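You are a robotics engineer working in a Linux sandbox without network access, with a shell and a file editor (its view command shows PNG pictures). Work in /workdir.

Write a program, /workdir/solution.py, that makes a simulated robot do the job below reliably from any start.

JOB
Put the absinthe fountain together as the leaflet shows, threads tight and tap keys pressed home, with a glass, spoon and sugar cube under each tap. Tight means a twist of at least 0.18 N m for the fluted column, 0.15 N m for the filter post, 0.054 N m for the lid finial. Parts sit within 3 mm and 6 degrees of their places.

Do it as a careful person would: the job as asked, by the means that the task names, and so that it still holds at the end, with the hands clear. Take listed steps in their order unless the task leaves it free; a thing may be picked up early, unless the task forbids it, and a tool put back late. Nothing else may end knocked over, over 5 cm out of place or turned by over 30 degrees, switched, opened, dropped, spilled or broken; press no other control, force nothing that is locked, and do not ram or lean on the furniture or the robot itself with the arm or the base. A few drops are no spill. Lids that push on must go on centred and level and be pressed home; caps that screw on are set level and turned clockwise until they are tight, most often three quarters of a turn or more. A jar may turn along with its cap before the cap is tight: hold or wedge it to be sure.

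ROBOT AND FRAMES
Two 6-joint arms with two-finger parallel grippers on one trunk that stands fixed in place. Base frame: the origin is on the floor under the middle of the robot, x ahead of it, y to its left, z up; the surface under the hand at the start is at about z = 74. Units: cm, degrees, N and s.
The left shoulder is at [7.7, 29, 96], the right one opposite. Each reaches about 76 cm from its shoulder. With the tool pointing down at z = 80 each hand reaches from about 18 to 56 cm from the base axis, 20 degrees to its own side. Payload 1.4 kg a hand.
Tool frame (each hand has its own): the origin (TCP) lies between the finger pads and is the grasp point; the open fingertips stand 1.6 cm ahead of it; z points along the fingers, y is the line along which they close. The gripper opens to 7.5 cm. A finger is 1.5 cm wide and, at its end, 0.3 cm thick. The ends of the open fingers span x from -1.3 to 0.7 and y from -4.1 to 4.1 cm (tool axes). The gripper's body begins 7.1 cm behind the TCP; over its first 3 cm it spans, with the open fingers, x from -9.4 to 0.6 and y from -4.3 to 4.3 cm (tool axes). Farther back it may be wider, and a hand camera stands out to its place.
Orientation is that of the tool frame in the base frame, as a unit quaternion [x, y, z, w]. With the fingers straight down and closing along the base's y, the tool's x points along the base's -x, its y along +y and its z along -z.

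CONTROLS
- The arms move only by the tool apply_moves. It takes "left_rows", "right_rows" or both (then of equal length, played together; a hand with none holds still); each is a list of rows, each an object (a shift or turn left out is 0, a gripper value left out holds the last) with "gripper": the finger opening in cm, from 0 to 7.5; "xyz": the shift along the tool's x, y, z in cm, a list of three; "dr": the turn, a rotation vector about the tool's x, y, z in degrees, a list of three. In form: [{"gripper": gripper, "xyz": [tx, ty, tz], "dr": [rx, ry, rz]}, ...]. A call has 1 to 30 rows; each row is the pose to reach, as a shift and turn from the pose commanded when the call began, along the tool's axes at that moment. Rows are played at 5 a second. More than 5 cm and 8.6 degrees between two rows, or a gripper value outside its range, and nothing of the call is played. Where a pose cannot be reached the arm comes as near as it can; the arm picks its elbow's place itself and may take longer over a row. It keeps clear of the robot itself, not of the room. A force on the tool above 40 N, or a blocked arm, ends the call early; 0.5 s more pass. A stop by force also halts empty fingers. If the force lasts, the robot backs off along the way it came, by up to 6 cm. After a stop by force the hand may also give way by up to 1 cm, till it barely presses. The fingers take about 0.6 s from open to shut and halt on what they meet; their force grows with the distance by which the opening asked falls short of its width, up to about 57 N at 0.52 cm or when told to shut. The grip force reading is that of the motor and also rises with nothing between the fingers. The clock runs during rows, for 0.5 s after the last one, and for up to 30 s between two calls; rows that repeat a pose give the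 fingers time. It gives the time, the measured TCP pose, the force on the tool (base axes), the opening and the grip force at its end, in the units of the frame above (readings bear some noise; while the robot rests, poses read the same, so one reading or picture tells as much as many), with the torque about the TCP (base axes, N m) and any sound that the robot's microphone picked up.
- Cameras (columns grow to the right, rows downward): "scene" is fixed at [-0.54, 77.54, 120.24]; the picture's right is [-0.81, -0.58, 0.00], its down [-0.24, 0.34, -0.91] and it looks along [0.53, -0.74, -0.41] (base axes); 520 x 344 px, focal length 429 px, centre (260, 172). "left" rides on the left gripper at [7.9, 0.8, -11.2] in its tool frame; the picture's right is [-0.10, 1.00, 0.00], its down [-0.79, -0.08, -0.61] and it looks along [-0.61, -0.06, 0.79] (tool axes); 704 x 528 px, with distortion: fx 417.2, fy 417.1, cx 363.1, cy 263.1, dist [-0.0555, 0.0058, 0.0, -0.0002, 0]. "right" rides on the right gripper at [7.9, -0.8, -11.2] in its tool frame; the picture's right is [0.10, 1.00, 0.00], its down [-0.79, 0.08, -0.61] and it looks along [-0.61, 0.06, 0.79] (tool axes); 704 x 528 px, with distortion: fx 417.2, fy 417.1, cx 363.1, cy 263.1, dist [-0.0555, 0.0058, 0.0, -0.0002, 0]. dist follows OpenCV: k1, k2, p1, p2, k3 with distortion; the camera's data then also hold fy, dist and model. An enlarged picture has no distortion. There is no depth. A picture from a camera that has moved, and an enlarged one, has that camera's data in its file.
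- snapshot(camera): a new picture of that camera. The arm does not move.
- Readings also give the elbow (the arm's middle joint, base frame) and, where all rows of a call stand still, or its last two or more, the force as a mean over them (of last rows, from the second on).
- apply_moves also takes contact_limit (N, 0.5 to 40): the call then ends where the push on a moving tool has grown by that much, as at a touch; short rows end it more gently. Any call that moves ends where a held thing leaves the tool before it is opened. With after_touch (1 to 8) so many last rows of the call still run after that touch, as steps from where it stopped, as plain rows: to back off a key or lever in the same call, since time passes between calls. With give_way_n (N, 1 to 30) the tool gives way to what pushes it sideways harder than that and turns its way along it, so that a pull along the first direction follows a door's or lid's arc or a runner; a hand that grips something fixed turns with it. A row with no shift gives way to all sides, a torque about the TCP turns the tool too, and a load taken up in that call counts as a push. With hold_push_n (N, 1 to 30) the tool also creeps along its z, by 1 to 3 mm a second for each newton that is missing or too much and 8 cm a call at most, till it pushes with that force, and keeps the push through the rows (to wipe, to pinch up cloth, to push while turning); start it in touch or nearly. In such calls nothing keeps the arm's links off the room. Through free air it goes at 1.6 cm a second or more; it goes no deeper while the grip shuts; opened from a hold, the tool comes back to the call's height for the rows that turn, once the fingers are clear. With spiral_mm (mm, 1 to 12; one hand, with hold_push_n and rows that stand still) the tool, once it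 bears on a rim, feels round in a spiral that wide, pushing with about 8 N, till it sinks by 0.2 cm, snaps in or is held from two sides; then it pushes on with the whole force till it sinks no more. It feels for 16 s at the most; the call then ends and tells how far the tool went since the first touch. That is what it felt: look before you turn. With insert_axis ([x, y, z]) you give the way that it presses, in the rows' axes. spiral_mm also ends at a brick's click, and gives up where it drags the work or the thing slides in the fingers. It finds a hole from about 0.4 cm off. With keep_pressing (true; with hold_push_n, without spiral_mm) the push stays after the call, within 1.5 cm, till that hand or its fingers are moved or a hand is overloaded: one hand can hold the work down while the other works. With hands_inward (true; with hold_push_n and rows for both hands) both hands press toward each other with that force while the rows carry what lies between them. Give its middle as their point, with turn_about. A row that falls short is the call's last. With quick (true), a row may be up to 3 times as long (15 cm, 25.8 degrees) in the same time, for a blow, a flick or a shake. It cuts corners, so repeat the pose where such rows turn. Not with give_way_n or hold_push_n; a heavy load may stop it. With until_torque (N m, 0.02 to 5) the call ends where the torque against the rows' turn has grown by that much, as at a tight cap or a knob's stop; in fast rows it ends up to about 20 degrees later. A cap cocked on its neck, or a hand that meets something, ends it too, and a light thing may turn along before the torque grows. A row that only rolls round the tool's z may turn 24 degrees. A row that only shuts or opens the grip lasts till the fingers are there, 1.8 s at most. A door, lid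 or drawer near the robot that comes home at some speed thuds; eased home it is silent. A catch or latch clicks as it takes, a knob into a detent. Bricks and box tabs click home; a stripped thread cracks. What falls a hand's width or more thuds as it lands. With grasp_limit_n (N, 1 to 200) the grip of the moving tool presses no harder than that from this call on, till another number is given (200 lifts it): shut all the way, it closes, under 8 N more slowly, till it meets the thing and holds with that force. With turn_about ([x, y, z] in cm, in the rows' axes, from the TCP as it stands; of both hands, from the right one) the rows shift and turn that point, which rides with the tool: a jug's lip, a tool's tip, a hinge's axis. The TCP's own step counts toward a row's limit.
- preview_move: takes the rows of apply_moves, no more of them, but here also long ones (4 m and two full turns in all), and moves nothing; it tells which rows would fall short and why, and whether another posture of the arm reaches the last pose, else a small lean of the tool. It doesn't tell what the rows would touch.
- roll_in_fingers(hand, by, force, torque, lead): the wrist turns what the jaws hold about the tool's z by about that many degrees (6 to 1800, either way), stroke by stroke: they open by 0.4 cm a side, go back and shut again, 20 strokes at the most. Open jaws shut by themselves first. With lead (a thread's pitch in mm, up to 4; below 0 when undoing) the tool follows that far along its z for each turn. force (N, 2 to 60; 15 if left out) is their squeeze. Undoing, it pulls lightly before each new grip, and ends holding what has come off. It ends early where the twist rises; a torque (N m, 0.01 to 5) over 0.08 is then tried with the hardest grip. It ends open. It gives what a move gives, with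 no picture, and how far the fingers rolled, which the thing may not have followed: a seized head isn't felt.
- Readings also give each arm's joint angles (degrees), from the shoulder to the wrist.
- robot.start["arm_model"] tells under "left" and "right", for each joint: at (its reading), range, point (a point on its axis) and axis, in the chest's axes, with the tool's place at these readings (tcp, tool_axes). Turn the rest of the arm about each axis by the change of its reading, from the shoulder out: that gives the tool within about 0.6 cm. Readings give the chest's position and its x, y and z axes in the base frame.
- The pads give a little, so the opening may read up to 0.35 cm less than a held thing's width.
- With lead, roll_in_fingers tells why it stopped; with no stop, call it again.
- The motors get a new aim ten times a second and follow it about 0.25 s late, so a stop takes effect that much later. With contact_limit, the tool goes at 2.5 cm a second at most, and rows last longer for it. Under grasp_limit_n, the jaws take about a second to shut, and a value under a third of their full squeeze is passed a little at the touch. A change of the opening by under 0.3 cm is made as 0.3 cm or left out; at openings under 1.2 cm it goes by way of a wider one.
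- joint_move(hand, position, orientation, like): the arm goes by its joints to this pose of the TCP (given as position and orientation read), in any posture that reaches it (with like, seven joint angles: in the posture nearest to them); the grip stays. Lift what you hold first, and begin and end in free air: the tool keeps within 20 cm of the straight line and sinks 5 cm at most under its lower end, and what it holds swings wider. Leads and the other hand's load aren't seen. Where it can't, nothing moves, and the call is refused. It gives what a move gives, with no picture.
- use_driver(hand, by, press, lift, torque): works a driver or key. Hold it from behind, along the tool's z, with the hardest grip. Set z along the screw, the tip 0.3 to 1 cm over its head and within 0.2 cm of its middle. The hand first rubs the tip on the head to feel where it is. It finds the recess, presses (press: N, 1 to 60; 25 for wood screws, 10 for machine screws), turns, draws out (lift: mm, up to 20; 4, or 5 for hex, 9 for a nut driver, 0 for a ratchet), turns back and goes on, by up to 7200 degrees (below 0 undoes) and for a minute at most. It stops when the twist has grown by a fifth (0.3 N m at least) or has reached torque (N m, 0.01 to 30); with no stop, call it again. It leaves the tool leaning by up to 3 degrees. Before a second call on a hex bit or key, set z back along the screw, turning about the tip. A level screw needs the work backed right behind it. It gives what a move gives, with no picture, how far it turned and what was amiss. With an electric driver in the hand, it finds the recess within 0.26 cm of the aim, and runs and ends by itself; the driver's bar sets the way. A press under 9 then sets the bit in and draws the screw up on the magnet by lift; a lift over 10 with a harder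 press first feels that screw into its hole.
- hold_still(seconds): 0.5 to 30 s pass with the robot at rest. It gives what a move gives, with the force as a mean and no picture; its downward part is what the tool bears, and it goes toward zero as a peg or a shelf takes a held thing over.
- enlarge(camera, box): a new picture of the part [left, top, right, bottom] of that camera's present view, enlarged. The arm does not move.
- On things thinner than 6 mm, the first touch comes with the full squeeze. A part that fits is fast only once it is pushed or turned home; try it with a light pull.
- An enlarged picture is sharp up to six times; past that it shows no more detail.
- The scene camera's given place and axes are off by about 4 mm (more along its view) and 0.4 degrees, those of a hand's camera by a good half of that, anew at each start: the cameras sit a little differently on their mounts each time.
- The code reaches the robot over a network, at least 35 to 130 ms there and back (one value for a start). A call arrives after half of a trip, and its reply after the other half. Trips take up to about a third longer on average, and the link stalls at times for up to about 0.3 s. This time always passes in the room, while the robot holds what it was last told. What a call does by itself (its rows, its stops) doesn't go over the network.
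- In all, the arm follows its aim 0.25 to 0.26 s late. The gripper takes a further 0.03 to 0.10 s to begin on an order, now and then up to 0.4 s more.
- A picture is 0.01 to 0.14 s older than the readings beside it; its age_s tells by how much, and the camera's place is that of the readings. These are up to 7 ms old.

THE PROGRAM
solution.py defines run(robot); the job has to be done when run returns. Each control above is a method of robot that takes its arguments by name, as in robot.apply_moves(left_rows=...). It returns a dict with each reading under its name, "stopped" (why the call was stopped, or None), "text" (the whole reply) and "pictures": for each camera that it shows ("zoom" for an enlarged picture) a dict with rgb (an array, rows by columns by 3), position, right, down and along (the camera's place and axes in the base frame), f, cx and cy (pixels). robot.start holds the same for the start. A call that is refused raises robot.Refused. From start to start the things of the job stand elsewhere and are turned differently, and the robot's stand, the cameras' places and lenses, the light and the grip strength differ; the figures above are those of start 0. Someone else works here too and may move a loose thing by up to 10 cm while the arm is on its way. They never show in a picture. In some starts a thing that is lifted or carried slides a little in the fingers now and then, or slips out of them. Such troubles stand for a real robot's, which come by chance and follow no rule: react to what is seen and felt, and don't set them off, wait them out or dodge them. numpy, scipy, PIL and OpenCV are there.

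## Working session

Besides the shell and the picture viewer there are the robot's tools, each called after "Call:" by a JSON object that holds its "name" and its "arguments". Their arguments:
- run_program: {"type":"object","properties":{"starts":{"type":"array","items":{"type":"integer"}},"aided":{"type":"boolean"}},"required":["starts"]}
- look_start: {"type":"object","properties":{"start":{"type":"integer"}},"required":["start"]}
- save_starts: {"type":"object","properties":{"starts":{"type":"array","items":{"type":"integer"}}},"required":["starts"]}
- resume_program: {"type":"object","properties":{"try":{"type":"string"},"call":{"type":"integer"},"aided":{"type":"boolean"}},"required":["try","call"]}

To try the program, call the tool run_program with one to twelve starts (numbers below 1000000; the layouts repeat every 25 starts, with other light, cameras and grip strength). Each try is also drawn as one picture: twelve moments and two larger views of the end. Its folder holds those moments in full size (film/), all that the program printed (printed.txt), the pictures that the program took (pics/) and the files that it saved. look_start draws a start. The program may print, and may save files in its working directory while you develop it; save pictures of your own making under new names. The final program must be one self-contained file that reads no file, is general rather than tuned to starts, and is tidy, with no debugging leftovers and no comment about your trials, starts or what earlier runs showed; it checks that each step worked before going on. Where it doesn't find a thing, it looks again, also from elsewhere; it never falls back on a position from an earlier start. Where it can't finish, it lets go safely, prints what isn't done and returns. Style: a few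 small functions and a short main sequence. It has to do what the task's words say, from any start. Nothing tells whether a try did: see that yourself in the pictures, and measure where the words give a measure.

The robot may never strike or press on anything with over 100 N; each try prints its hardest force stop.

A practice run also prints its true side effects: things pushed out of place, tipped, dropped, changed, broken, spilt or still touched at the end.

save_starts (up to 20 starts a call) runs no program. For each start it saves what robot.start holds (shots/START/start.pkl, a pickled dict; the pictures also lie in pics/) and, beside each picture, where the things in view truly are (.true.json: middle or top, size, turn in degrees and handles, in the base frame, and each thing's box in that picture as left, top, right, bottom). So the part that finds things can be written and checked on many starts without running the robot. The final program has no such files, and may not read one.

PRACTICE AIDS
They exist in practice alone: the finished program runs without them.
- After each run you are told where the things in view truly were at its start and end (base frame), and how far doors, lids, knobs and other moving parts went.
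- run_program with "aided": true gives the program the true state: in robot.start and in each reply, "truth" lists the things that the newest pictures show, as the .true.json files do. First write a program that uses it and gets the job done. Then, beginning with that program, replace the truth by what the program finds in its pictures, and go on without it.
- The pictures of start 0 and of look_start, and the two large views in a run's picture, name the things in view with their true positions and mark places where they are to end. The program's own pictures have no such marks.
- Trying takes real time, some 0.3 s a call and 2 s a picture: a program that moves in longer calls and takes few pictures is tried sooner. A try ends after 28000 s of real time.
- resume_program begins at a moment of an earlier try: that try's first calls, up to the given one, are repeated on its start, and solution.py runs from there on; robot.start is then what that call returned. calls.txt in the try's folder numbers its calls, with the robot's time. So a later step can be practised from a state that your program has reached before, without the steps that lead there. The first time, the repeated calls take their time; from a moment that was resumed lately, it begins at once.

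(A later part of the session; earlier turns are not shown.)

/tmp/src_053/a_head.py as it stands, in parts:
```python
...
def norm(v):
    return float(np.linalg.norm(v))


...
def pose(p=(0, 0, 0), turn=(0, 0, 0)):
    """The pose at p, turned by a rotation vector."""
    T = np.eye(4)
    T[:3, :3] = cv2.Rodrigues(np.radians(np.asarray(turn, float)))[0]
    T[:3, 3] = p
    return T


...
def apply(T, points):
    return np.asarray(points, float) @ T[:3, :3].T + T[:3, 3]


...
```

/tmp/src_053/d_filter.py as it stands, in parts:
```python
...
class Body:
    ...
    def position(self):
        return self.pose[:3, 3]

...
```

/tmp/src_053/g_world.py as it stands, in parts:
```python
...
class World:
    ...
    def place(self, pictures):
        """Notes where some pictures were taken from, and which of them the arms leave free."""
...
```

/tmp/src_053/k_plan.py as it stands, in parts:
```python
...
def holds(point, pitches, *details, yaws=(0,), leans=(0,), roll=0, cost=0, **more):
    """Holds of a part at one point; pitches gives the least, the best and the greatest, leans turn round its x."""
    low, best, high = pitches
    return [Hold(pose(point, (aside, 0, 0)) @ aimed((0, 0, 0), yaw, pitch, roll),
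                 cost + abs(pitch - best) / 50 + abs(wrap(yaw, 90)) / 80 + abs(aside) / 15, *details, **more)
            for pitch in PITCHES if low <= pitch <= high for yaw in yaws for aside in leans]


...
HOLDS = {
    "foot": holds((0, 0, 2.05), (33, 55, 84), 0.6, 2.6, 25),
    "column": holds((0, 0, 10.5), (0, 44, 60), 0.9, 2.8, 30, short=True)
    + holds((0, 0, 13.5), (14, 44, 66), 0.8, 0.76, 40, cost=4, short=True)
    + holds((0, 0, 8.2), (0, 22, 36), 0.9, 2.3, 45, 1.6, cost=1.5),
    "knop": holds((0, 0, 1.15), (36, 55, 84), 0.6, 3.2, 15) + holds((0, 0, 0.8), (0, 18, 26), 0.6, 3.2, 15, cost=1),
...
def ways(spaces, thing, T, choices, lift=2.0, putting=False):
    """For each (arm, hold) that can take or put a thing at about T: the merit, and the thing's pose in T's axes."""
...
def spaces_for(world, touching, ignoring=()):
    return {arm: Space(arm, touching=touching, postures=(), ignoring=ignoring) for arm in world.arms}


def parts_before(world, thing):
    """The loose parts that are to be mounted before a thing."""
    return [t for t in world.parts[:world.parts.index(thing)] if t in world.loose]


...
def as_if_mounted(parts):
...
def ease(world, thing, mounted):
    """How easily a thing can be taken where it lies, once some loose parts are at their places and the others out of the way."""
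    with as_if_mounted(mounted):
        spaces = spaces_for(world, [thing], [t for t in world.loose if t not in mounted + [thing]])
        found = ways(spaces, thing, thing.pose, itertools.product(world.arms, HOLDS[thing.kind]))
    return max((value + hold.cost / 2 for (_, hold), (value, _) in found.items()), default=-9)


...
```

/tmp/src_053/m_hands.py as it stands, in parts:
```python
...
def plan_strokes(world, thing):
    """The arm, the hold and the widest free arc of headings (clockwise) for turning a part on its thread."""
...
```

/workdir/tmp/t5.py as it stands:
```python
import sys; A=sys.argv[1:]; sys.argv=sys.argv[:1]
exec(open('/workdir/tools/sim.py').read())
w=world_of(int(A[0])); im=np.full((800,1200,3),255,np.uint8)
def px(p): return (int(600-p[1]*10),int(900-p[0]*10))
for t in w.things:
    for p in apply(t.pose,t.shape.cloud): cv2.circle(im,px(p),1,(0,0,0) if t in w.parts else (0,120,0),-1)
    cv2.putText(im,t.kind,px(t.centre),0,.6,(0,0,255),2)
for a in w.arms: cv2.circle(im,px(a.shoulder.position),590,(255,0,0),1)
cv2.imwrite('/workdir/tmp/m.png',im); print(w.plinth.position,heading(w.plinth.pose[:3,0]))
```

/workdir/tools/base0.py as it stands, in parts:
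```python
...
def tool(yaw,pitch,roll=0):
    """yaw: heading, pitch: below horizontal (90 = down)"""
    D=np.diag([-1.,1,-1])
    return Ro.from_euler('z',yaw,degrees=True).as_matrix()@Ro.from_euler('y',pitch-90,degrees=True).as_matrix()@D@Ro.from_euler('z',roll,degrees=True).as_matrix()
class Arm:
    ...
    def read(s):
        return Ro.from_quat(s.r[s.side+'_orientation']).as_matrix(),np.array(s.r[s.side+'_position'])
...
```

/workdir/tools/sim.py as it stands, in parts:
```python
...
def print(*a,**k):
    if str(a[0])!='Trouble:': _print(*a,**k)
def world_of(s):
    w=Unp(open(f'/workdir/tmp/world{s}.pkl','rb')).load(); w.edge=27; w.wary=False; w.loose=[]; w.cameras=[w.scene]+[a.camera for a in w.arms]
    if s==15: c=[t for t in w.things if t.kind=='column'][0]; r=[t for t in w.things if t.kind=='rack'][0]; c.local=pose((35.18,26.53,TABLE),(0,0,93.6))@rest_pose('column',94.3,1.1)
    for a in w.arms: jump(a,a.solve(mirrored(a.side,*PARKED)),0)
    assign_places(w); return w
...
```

View /workdir/tmp/m1.png

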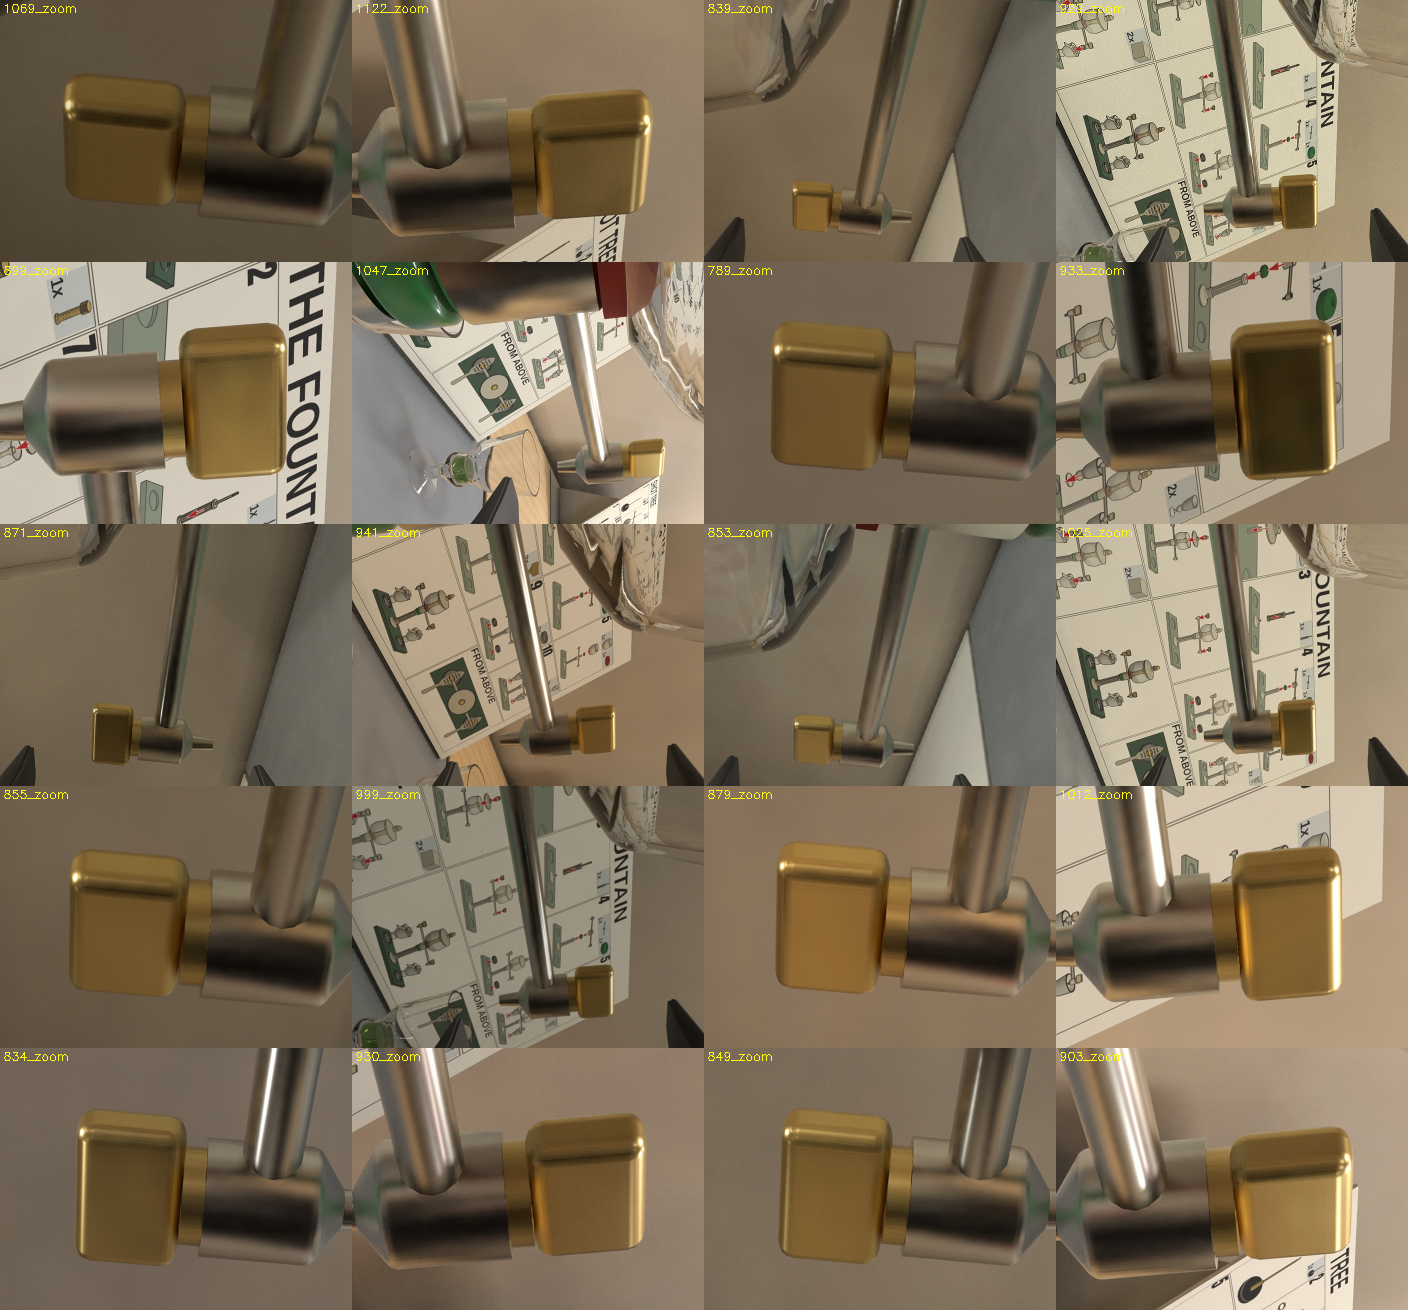

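```bash
cd /workdir; stat -c '%y %z %n' runs/053_start111/printed.txt runs/053_start111/film.png runs/053_start112/film.png runs/053_start112/calls.txt runs/053_start111/solution.py runs/053_start111; sed -n 1,216p src/b_shapes.py | grep -n -A14 '"plinth"\|"key"' | head -70; cat src/d_filter.py | sed -n 60,145p; cat tmp/o1 tmp/o2
```

```text
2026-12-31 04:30:55.505948502 +0000 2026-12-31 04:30:55.505948502 +0000 runs/053_start111/printed.txt
1970-01-01 00:00:00.000000000 +0000 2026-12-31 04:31:38.285950306 +0000 runs/053_start111/film.png
1970-01-01 00:00:00.000000000 +0000 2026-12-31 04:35:23.681959813 +0000 runs/053_start112/film.png
1970-01-01 00:00:00.000000000 +0000 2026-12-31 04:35:23.681959813 +0000 runs/053_start112/calls.txt
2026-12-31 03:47:12.754813228 +0000 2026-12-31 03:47:12.754813228 +0000 runs/053_start111/solution.py
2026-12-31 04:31:38.393950311 +0000 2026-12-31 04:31:38.393950311 +0000 runs/053_start111
185:    "plinth": Shape(box((-15, 15), (-5.5, 5.5), (0, 1.6), 0.5), Mark(circle(3, 1.6, 10), step=0.5),
186-                    Mark(circle(3, 1.6, -10), step=0.5), Lathe([(0.39, 1.6), (0.39, 4.9), (0.3, 5), (0, 5)]), step=0.8),
187-    "foot": Shape(Lathe([(0.46, 0), (2.9, 0), (2.9, 0.3), (2, 0.5), (1.3, 1.1), (1.3, 2.2), (0.46, 2.2), (0.46, 0)])),
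188-    "column": Shape(Lathe([(0, 0), (1.4, 0), (1.4, 0.6), (1.15, 0.93), (1.15, 10.2), (1.4, 10.2), (1.4, 10.8), (0.39, 10.8),
189-                           (0.39, 17.45), (0.28, 17.6), (0, 17.6)], step=0.25)),
190-    "knop": Shape(Lathe([(0.46, 0), (1.2, 0), (1.5, 0.17), (1.6, 0.45), (1.6, 1.1), (1.5, 1.38), (1.15, 1.56), (0.46, 1.6),
191-                         (0.46, 0)])),
192-    "crosspiece": crosspiece_shape(),
193-    "gasket": Shape(Lathe([(0.46, 0), (1.8, 0), (1.8, 0.5), (0.46, 0.5), (0.46, 0)])),
194-    "stand": Shape(Lathe([(0, 0), (1.5, 0), (1.5, 0.5), (0.8, 0.5), (0.8, 1.4), (0.35, 1.4), (0.35, 2.2), (0, 2.2)])),
195-    "bowl": Shape(Lathe([(2.4, 0), (3.5, 0.45), (4.25, 1.3), (4.95, 4), (4.9, 4.8), (4.5, 8.2), (4.5, 9), (4.2, 9), (4.2, 8.9)],
196-                        step=0.35), clear=True),
197-    "post": Shape(Lathe([(0.44, 1), (0.44, 0), (1.2, 0), (1.2, 0.4), (0.85, 0.6), (0.85, 5.9), (1.3, 6.1), (1.3, 7.59),
198-                         (1.19, 7.7), (0, 7.7)])),
199-    "lid": Shape(Lathe([(0, 0), (4.05, 0), (4.05, 0.6), (4.65, 0.6), (4.65, 0.75), (3.2, 1.55), (0.9, 2.2), (0.9, 3.4),
--
203:    "key": key_shape(),
204-    "saucer": Shape(Lathe([(0, 0), (2.9, 0), (2.9, 1.4), (2.65, 1.4), (2.65, 0.3), (0, 0.3)], step=0.3)),
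205-    "glass": Shape(Lathe([(2.42, 0), (2.42, 0.15), (0.95, 0.5), (0.72, 0.65), (0.6, 0.9), (0.6, 1.9), (0.75, 2.2), (1.15, 2.62),
206-                          (1.55, 3.15), (1.64, 3.5), (1.56, 4.05), (1.36, 4.55), (1.37, 4.75), (2.4, 6.3), (3.06, 10.5),
207-                          (2.93, 10.5), (2.93, 10.4)], step=0.3), clear=True),
208-    "spoon": spoon_shape(),
209-    "sugar": Shape(box((-0.8, 0.8), (-0.8, 0.8), (0, 1.5), 0.12)),
210-    "rack": Shape(box((-9.5, 9.5), (-2.5, 2.5), (0, 1.8), 0.4), Mark(circle(0.46, 1.8, 3.5, n=14)),
211-                  Mark(circle(0.46, 1.8, 7.5, n=14)),
212-                  bulk=[Lathe([(0.35, 1.8), (0.35, 2.8), (0, 2.8)], pose((x, 0, 0))) for x in (-2.2, -7.3)], step=0.7),
213-    "rest": Shape(box((-4.75, 4.75), (-4.75, 4.75), (0, 0.6), 0.4),
214-                  *[box((x - 0.38, x + 0.38), (-4.75, 4.75), (0.6, 1.5), 0.4) for x in (-3.15, 3.15)], step=0.7),
215-    "leaflet": Shape(Hull([(x, y, z) for x, z in ((0, 0), (14.85, 25.7), (15.3, 25.5), (15.3, 0)) for y in (-21, 21)], 1), step=1.2),
216-}
        belief.add(self, spread)

    @property
    def pose(self):
        return self.local if self.parent is None else self.parent.pose @ self.local

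    @property
    def position(self):
        return self.pose[:3, 3]

    @property
    def centre(self):
        return apply(self.pose, self.shape.middle)

    def jacobian(self):
        return adjoint(self.pose)

    def correct(self, step):
        self.local = self.local @ twist(step)

    def doubt(self, spread, pivot=None):
        """The covariance of its twist for turns round a pivot (None: its middle) and shifts, given in its parent's axes."""
        A = adjoint(pose(self.shape.middle if pivot is None else apply(inv(self.local), pivot)) @ moved(inv(self.local), 0))
        if self.shape.round:
            A[2] = 0
        return A @ np.diag(np.square(spread)) @ A.T

    def put(self, parent, local, spread):
        """From now on it rides on parent, about there."""
        self.parent, self.local = parent, local
        self.belief.reset(self.slots, self.doubt(spread))

    def loosen(self, spread, pivot=None):
        self.belief.cov[np.ix_(self.slots, self.slots)] += self.doubt(spread, pivot)

    def hand_over(self, parent):
        """From now on it rides on parent, where it is believed to be."""
        self.local, H = self.belief.relative(self, parent)
        self.parent, F = parent, np.eye(len(self.belief.cov))
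        F[self.slots] = H
        self.belief.cov = F @ self.belief.cov @ F.T


class Joints:
    """An arm's true posture, and so its tool's pose: the readings plus fixed offsets, sag and play."""

    OFFSETS = np.array([0.6, 0.5, 0.5, 3.5, 3.5, 3.5])
    PLAY = np.array([0.06, 0.04, 0.04, 0.07, 0.1, 0.1])
    SAG = np.array([0, 0.045, 0.035, 0.28, 0.6, 0.5])
    BACKLASH = np.array([0.1, 0, 0, 0, 0, 0])

    def __init__(self, belief, side, shoulder):
        self.belief, self.side, self.parent = belief, side, shoulder
        self.offsets, self.play, self.lag, self.read = np.zeros(6), np.zeros(6), np.zeros(6), HOME_ANGLES
        belief.add(self, np.r_[self.OFFSETS, self.PLAY])

    def sense(self, read, torques=0):
        """Takes new readings. The play of a joint is forgotten as far as it has moved."""
        kept, slots = np.exp(-abs(read - self.read) / 4), self.slots[6:]
        self.belief.cov[slots, :] *= kept[:, None]
        self.belief.cov[:, slots] *= kept
        self.belief.loosen(slots, self.PLAY * np.sqrt(1 - kept ** 2))
        self.lag = np.clip(self.lag + self.read - read, -self.BACKLASH, self.BACKLASH)
        self.read, self.play, self.torques = read, self.play * kept, torques
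        self.sag = self.sag_at(read)
        self.correct(np.zeros(12))

    def sag_at(self, q):
        return self.SAG * (gravity_torques(self.side, q) + self.torques)

    def correct(self, step):
        self.offsets, self.play = self.offsets + step[:6], self.play + step[6:]
        self.angles = self.read + self.offsets + self.sag + self.play + self.lag
        self.frames = links(self.side, self.angles)

    def reading_for(self, q):
        """What the joints will read when they truly stand at q."""
        return q - self.offsets - self.sag_at(q) - self.play * np.exp(-abs(q - self.angles) / 4) - self.lag

    @property
    def pose(self):
        return self.parent.pose @ self.frames[-1] @ HOME_TOOL

    def jacobian(self):
        points, axes = joint_lines(self.side, self.frames)
        return adjoint(self.parent.pose) @ np.tile(np.r_[axes.T, np.radians(np.cross(points, axes)).T], 2)
```

Call:
{"name": "look_start", "arguments": {"start": 8}}

```text
time_s: 0.0
left_position: [27.8, 44.66, 95.89]
left_orientation: [-0.003, 1.0, 0.009, 0.0]
left_ft_force: [-0.3, 0.3, 0.3]
left_torque: [0.0, 0.01, -0.01]
left_grip_width: 7.51
left_grasp_force: 0.0
left_joint angles: [-28.8, 5.9, 0.0, 103.2, 70.4, 90.9, -28.5]
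left_elbow: [10.08, 32.3, 122.3]
right_position: [24.35, -48.11, 99.97]
right_orientation: [-0.001, 1.0, -0.007, -0.006]
right_ft_force: [0.0, -0.2, -0.2]
right_torque: [0.01, 0.02, -0.02]
right_grip_width: 7.51
right_grasp_force: 0.0
right_joint angles: [-37.9, 4.1, 0.0, 95.9, 80.0, 91.1, -38.0]
right_elbow: [9.1, -32.4, 122.3]
chest position: [0.02, 0.0, 96.01]
chest axes: [[1.0, 0.0004, 0.0], [-0.0004, 1.0, 0.0], [0.0, 0.0, 1.0]]
pictures: runs/054_start8/pics/000_scene.png, runs/054_start8/pics/000_right.png, runs/054_start8/pics/000_left.png
```

```bash
cd /workdir; stat -c '%z %n' runs/053_start*/film.png | sort | tail -3; grep -n -A8 "def key_shape" src/b_shapes.py; python3 tmp/t5.py 8; cat tmp/o1 tmp/o2
```

```text
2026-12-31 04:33:21.249954649 +0000 runs/053_start117/film.png
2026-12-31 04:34:08.137956627 +0000 runs/053_start114/film.png
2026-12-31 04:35:23.681959813 +0000 runs/053_start112/film.png
177:def key_shape():
178-    paddle = [np.multiply(signs, (1.15, 0.3, 0.75) - 0.13 * inward) + 2.25 * UP
179-              for signs in itertools.product((1, -1), repeat=3) for inward in 1 - np.eye(3)]
180-    return Shape(Lathe([(0, 0), (0.27, 0), (0.4, 0.22), (0.4, 1.2), (0.7, 1.2), (0.7, 1.5), (0, 1.5)], step=0.12),
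181-                 Hull(paddle, 0.12, sharp=False), step=0.4)
182-
183-
184-SHAPES = {
185-    "plinth": Shape(box((-15, 15), (-5.5, 5.5), (0, 1.6), 0.5), Mark(circle(3, 1.6, 10), step=0.5),
[66.13  0.47 74.  ] 112.89779563119444
0 OK 114s suga:l46/-3> suga:l46/-2> glas:r22/-2> post:l-0/-4> post:l22/-2> glas:l26/-2> fini:rG/-4> glas:r22/-2> spoo:r66/-2>
6 OK 102s cros:r49/-6> post:r-0/-4> post:r22/-2> fini:lG/-4> key:rG/-5> key:r-18/-4> spoo:r84/-2> spoo:r77/-3> suga:r66/-4>
```

View /workdir/runs/054_start8/pics/000_scene.png

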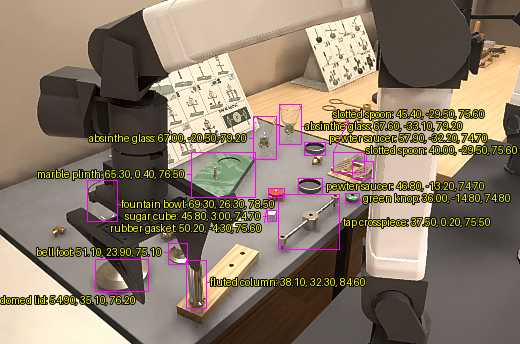

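View /workdir/tmp/m.png

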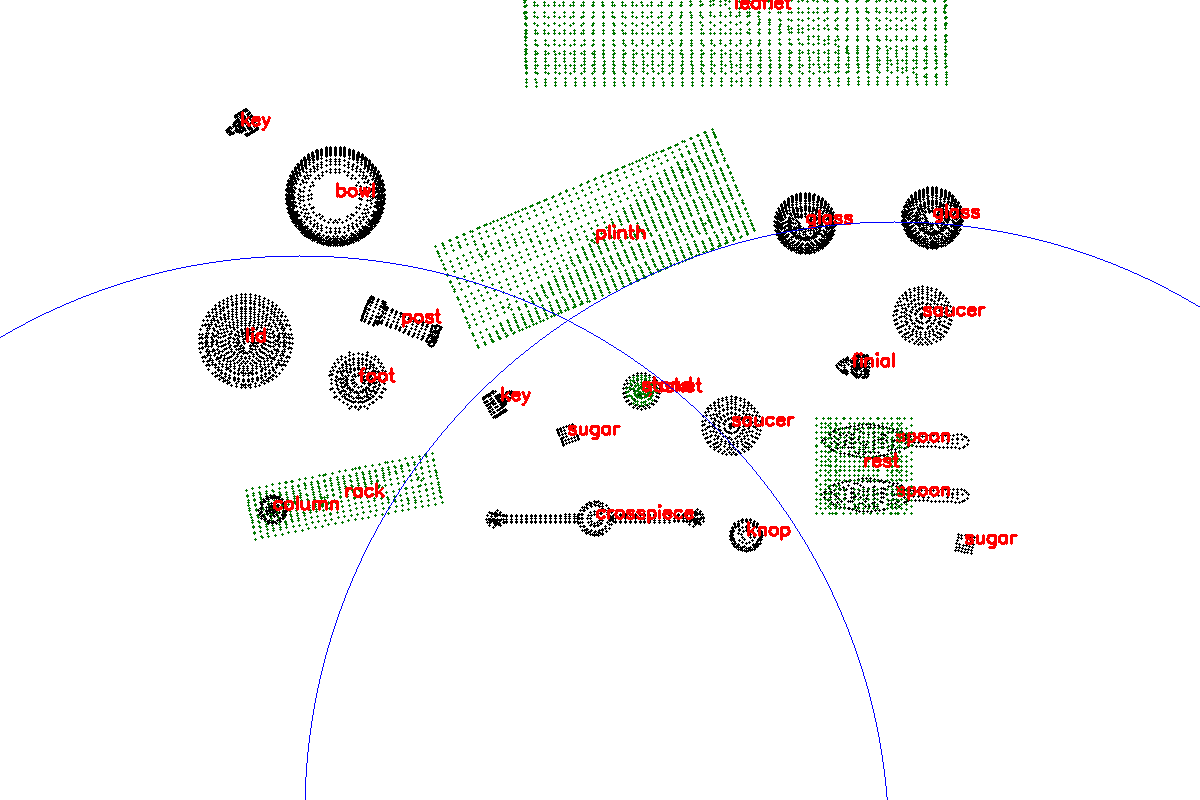

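```bash
cd /workdir; cat tmp/o1 tmp/o2; cat > tmp/t11.py <<'EOF'
import sys; sys.argv=['x']
__name__='x'
exec(open('/workdir/tools/sim.py').read())
w=world_of(8); P=w.plinth; keep=P.local; post=[t for t in w.parts if t.kind=='post'][0]
tree=cKDTree(np.concatenate([apply(t.pose,t.shape.cloud) for t in w.things[1:]]))
print([a.shoulder.position for a in w.arms],[a.tool.offsets.round(1) for a in w.arms])
for ang in (150,180,195,207,220,235):
  for L in (3,3.7,4.4):
    sh=L*np.array([np.cos(np.radians(ang)),np.sin(np.radians(ang)),0]); P.local=pose(sh)@keep
    gap=tree.query(apply(P.pose,P.shape.cloud))[0].min()
    with as_if_mounted(parts_before(w,post)):
        end=ways(spaces_for(w,[post,post.place.base],w.loose[7:]),post,post.place.pose,[(a,h) for a in w.arms for h in HOLDS['post'] if h.use=='fit'],1.8,True)
        with as_if_mounted([post]):
            try: a,h,arc=plan_strokes(w,post); st='%s p%.0f arc%d'%(a.name,np.degrees(np.arcsin(-h.pose[2,2])),arc[0]-arc[-1])
            except Failed: st='-'
    print(ang,L,'gap %.1f'%gap,'dist',[round(norm((P.position-a.shoulder.position)[:2]),1) for a in w.arms],len(end),'%.1f'%max([v for v,_ in end.values()],default=-9),st,flush=True)
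for s in range(25):
    v=world_of(s); print(s,'%.1f'%min(norm((v.plinth.position-a.shoulder.position)[:2]) for a in v.arms),end='; ')
EOF
export OMP_NUM_THREADS=1 OPENBLAS_NUM_THREADS=1; python3 tmp/t11.py
```

```text
0 OK 114s suga:l46/-3> suga:l46/-2> glas:r22/-2> post:l-0/-4> post:l22/-2> glas:l26/-2> fini:rG/-4> glas:r22/-2> spoo:r66/-2>
1 OK 45s post:l22/-6> key:lG/-4> key:r-10/-3> spoo:r72/-2>x2
2 OK 56s suga:l60/-3> post:l22/-4> key:rG/-4>
6 OK 102s cros:r49/-6> post:r-0/-4> post:r22/-2> fini:lG/-4> key:rG/-5> key:r-18/-4> spoo:r84/-2> spoo:r77/-3> suga:r66/-4>
7 OK 74s post:l22/-2> fini:rG/-4> key:lG/-4> spoo:r58/-3
[array([ 5.46, 30.04, 96.84]), array([  8.82, -29.44,  95.63])] [array([ 0.5,  0.4,  0.3, -3.9,  2.5, -0.2]), array([-0. ,  0.7, -0.5,  5.8,  1.3,  0.3])]
150 3 gap 0.4 dist [64.5, 63.1] 0 -9.0 -
150 3.7 gap 0.2 dist [63.8, 62.7] 0 -9.0 -
150 4.4 gap 0.1 dist [63.1, 62.4] 2 -2.8 -
180 3 gap 1.5 dist [64.8, 62.0] 1 -2.3 -
180 3.7 gap 1.3 dist [64.2, 61.4] 1 -1.9 right p36 arc48
180 4.4 gap 0.7 dist [63.6, 60.8] 2 -1.7 right p36 arc54
195 3 gap 1.7 dist [65.3, 61.7] 1 -2.1 -
195 3.7 gap 1.0 dist [64.7, 61.0] 2 -1.8 right p36 arc48
195 4.4 gap 0.4 dist [64.2, 60.4] 2 -1.6 right p36 arc60
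207 3 gap 1.7 dist [65.7, 61.6] 1 -2.1 right p36 arc48
207 3.7 gap 1.2 dist [65.3, 60.9] 2 -1.8 right p36 arc54
207 4.4 gap 0.7 dist [64.9, 60.2] 3 -1.6 right p36 arc60
220 3 gap 1.7 dist [66.3, 61.7] 1 -2.2 -
220 3.7 gap 1.5 dist [66.1, 61.0] 2 -1.8 right p36 arc54
220 4.4 gap 1.1 dist [65.8, 60.4] 2 -1.7 right p36 arc60
235 3 gap 0.9 dist [67.1, 62.0] 1 -2.4 -
235 3.7 gap 0.6 dist [67.0, 61.4] 2 -2.0 right p36 arc48
235 4.4 gap 0.2 dist [66.9, 60.8] 2 -1.8 right p36 arc54
0 51.8; 1 55.3; 2 51.3; 3 51.2; 4 43.1; 5 46.9; 6 41.0; 7 43.7; 8 64.6; 9 54.4; 10 49.2; 11 60.1; 12 48.5; 13 51.6; 14 42.1; 15 42.6; 16 45.2; 17 46.5; 18 51.3; 19 44.2; 20 52.7; 21 49.3; 22 53.3; 23 55.8; 24 50.5; 
```

```bash
cd /workdir; cat > tmp/t12.py <<'EOF'
import sys; sys.argv=['x']
__name__='x'
exec(open('/workdir/tools/sim.py').read())
out=[]
for s in range(25):
    v=world_of(s)
    for t in v.parts:
        d=min(norm((t.centre-a.shoulder.position)[:2]) for a in v.arms)
        if d>60 and t.kind in('key','finial','sugar'): out.append((round(d,1),s,t.kind,round(ease(v,t,[]),1)))
        elif d>64: out.append((round(d,1),s,t.kind,round(ease(v,t,[]),1)))
print(sorted(out,reverse=True))
w=world_of(8); key=max((t for t in w.things if t.kind=='key'),key=lambda t:t.position[0]); keep=key.local
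for dx in (0,1,2,3,4,5,6):
    key.local=pose((-dx,0,0))@keep; print('%.1f'%norm((key.centre-w.arms[0].shoulder.position)[:2]),'%.1f'%ease(w,key,[]),end='; ')
print()
P=w.plinth; keep=P.local; post=[t for t in w.parts if t.kind=='post'][0]
HOLDS['post']+=holds((0, 0, 7.7), (30, 33, 33), 0.35, 2.6, 30, 1.0, True, cost=3, short=True)
for L in (0,1,2,3,4):
    ang=207;sh=L*np.array([np.cos(np.radians(ang)),np.sin(np.radians(ang)),0]); P.local=pose(sh)@keep
    with as_if_mounted(parts_before(w,post)):
        end=ways(spaces_for(w,[post,post.place.base],w.loose[7:]),post,post.place.pose,[(a,h) for a in w.arms for h in HOLDS['post'] if h.use=='fit'],1.8,True)
        with as_if_mounted([post]):
            try: a,h,arc=plan_strokes(w,post); st='%s p%.0f arc%d'%(a.name,np.degrees(np.arcsin(-h.pose[2,2])),arc[0]-arc[-1])
            except Failed: st='-'
    print(L,'dist',[round(norm((P.position-a.shoulder.position)[:2]),1) for a in w.arms],[(round(np.degrees(np.arcsin(-h.pose[2,2]))),round(v,1)) for (_,h),(v,_) in end.items()],st,flush=True)
EOF
export OMP_NUM_THREADS=1 OPENBLAS_NUM_THREADS=1; python3 tmp/t12.py; cat tmp/o1 tmp/o2 | cut -c1-40
```

```text
[(73.9, 13, 'bowl', np.float64(-0.2)), (72.2, 8, 'key', -9), (70.8, 22, 'bowl', np.float64(-0.0)), (69.6, 21, 'bowl', np.float64(-0.0)), (69.6, 18, 'bowl', np.float64(-0.0)), (67.1, 11, 'sugar', np.float64(-1.0)), (66.8, 12, 'sugar', np.float64(-0.3)), (66.3, 9, 'knop', np.float64(-0.8)), (66.2, 1, 'bowl', np.float64(-0.0)), (66.1, 24, 'saucer', np.float64(-0.0)), (66.0, 20, 'finial', np.float64(-0.4)), (65.8, 9, 'foot', np.float64(-0.0)), (65.8, 0, 'glass', np.float64(-0.0)), (65.7, 9, 'bowl', np.float64(-0.0)), (65.3, 11, 'bowl', np.float64(-0.0)), (65.0, 21, 'key', np.float64(-0.1)), (65.0, 8, 'bowl', np.float64(-0.0)),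 (64.7, 0, 'knop', np.float64(-0.5)), (64.4, 9, 'saucer', np.float64(-0.0)), (64.2, 12, 'bowl', np.float64(-0.0)), (64.0, 21, 'foot', np.float64(-0.0)), (63.4, 0, 'finial', np.float64(-0.0)), (63.0, 22, 'finial', np.float64(-0.0)), (63.0, 18, 'finial', np.float64(-0.0)), (62.9, 3, 'sugar', np.float64(-0.0)), (62.5, 24, 'sugar', np.float64(-0.0)), (62.4, 24, 'key', np.float64(-0.0)), (61.9, 22, 'sugar', np.float64(-0.0)), (61.2, 0, 'sugar', np.float64(-0.0)), (60.8, 12, 'finial', np.float64(-0.0)), (60.1, 20, 'sugar', np.float64(-0.0))]
72.2 -9.0; 71.2 -9.0; 70.2 -9.0; 69.2 -1.5; 68.2 -0.6; 67.2 -0.3; 66.2 -0.1; 0 OK 114s suga:l46/-3> suga:l46/-2> glas
1 OK 45s post:l22/-6> key:lG/-4> key:r-1
2 OK 56s suga:l60/-3> post:l22/-4> key:r
6 OK 102s cros:r49/-6> post:r-0/-4> post
7 OK 74s post:l22/-2> fini:rG/-4> key:lG
9 OK 67s suga:r42/-3> post:r-25/-5> post
Traceback (most recent call last):
  File "/workdir/tmp/t12.py", line 15, in <module>
    print()
    ~~~~~^^
  File "<string>", line 47, in print
IndexError: tuple index out of range
```

```bash
cd /workdir && cmp solution.py /tmp/solution_053.py && wc -l src/*.py && tail -5 tmp/o1 tmp/o2; ps aux | grep -c sim.py
```

```text
   123 src/a_head.py
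   216 src/b_shapes.py
   104 src/c_arm.py
   145 src/d_filter.py
   130 src/e_vision.py
   317 src/f_motion.py
   194 src/g_world.py
   372 src/h_find.py
   290 src/k_plan.py
   384 src/m_hands.py
   212 src/r_job.py
  2487 total
5tail: option used in invalid context -- 5
```

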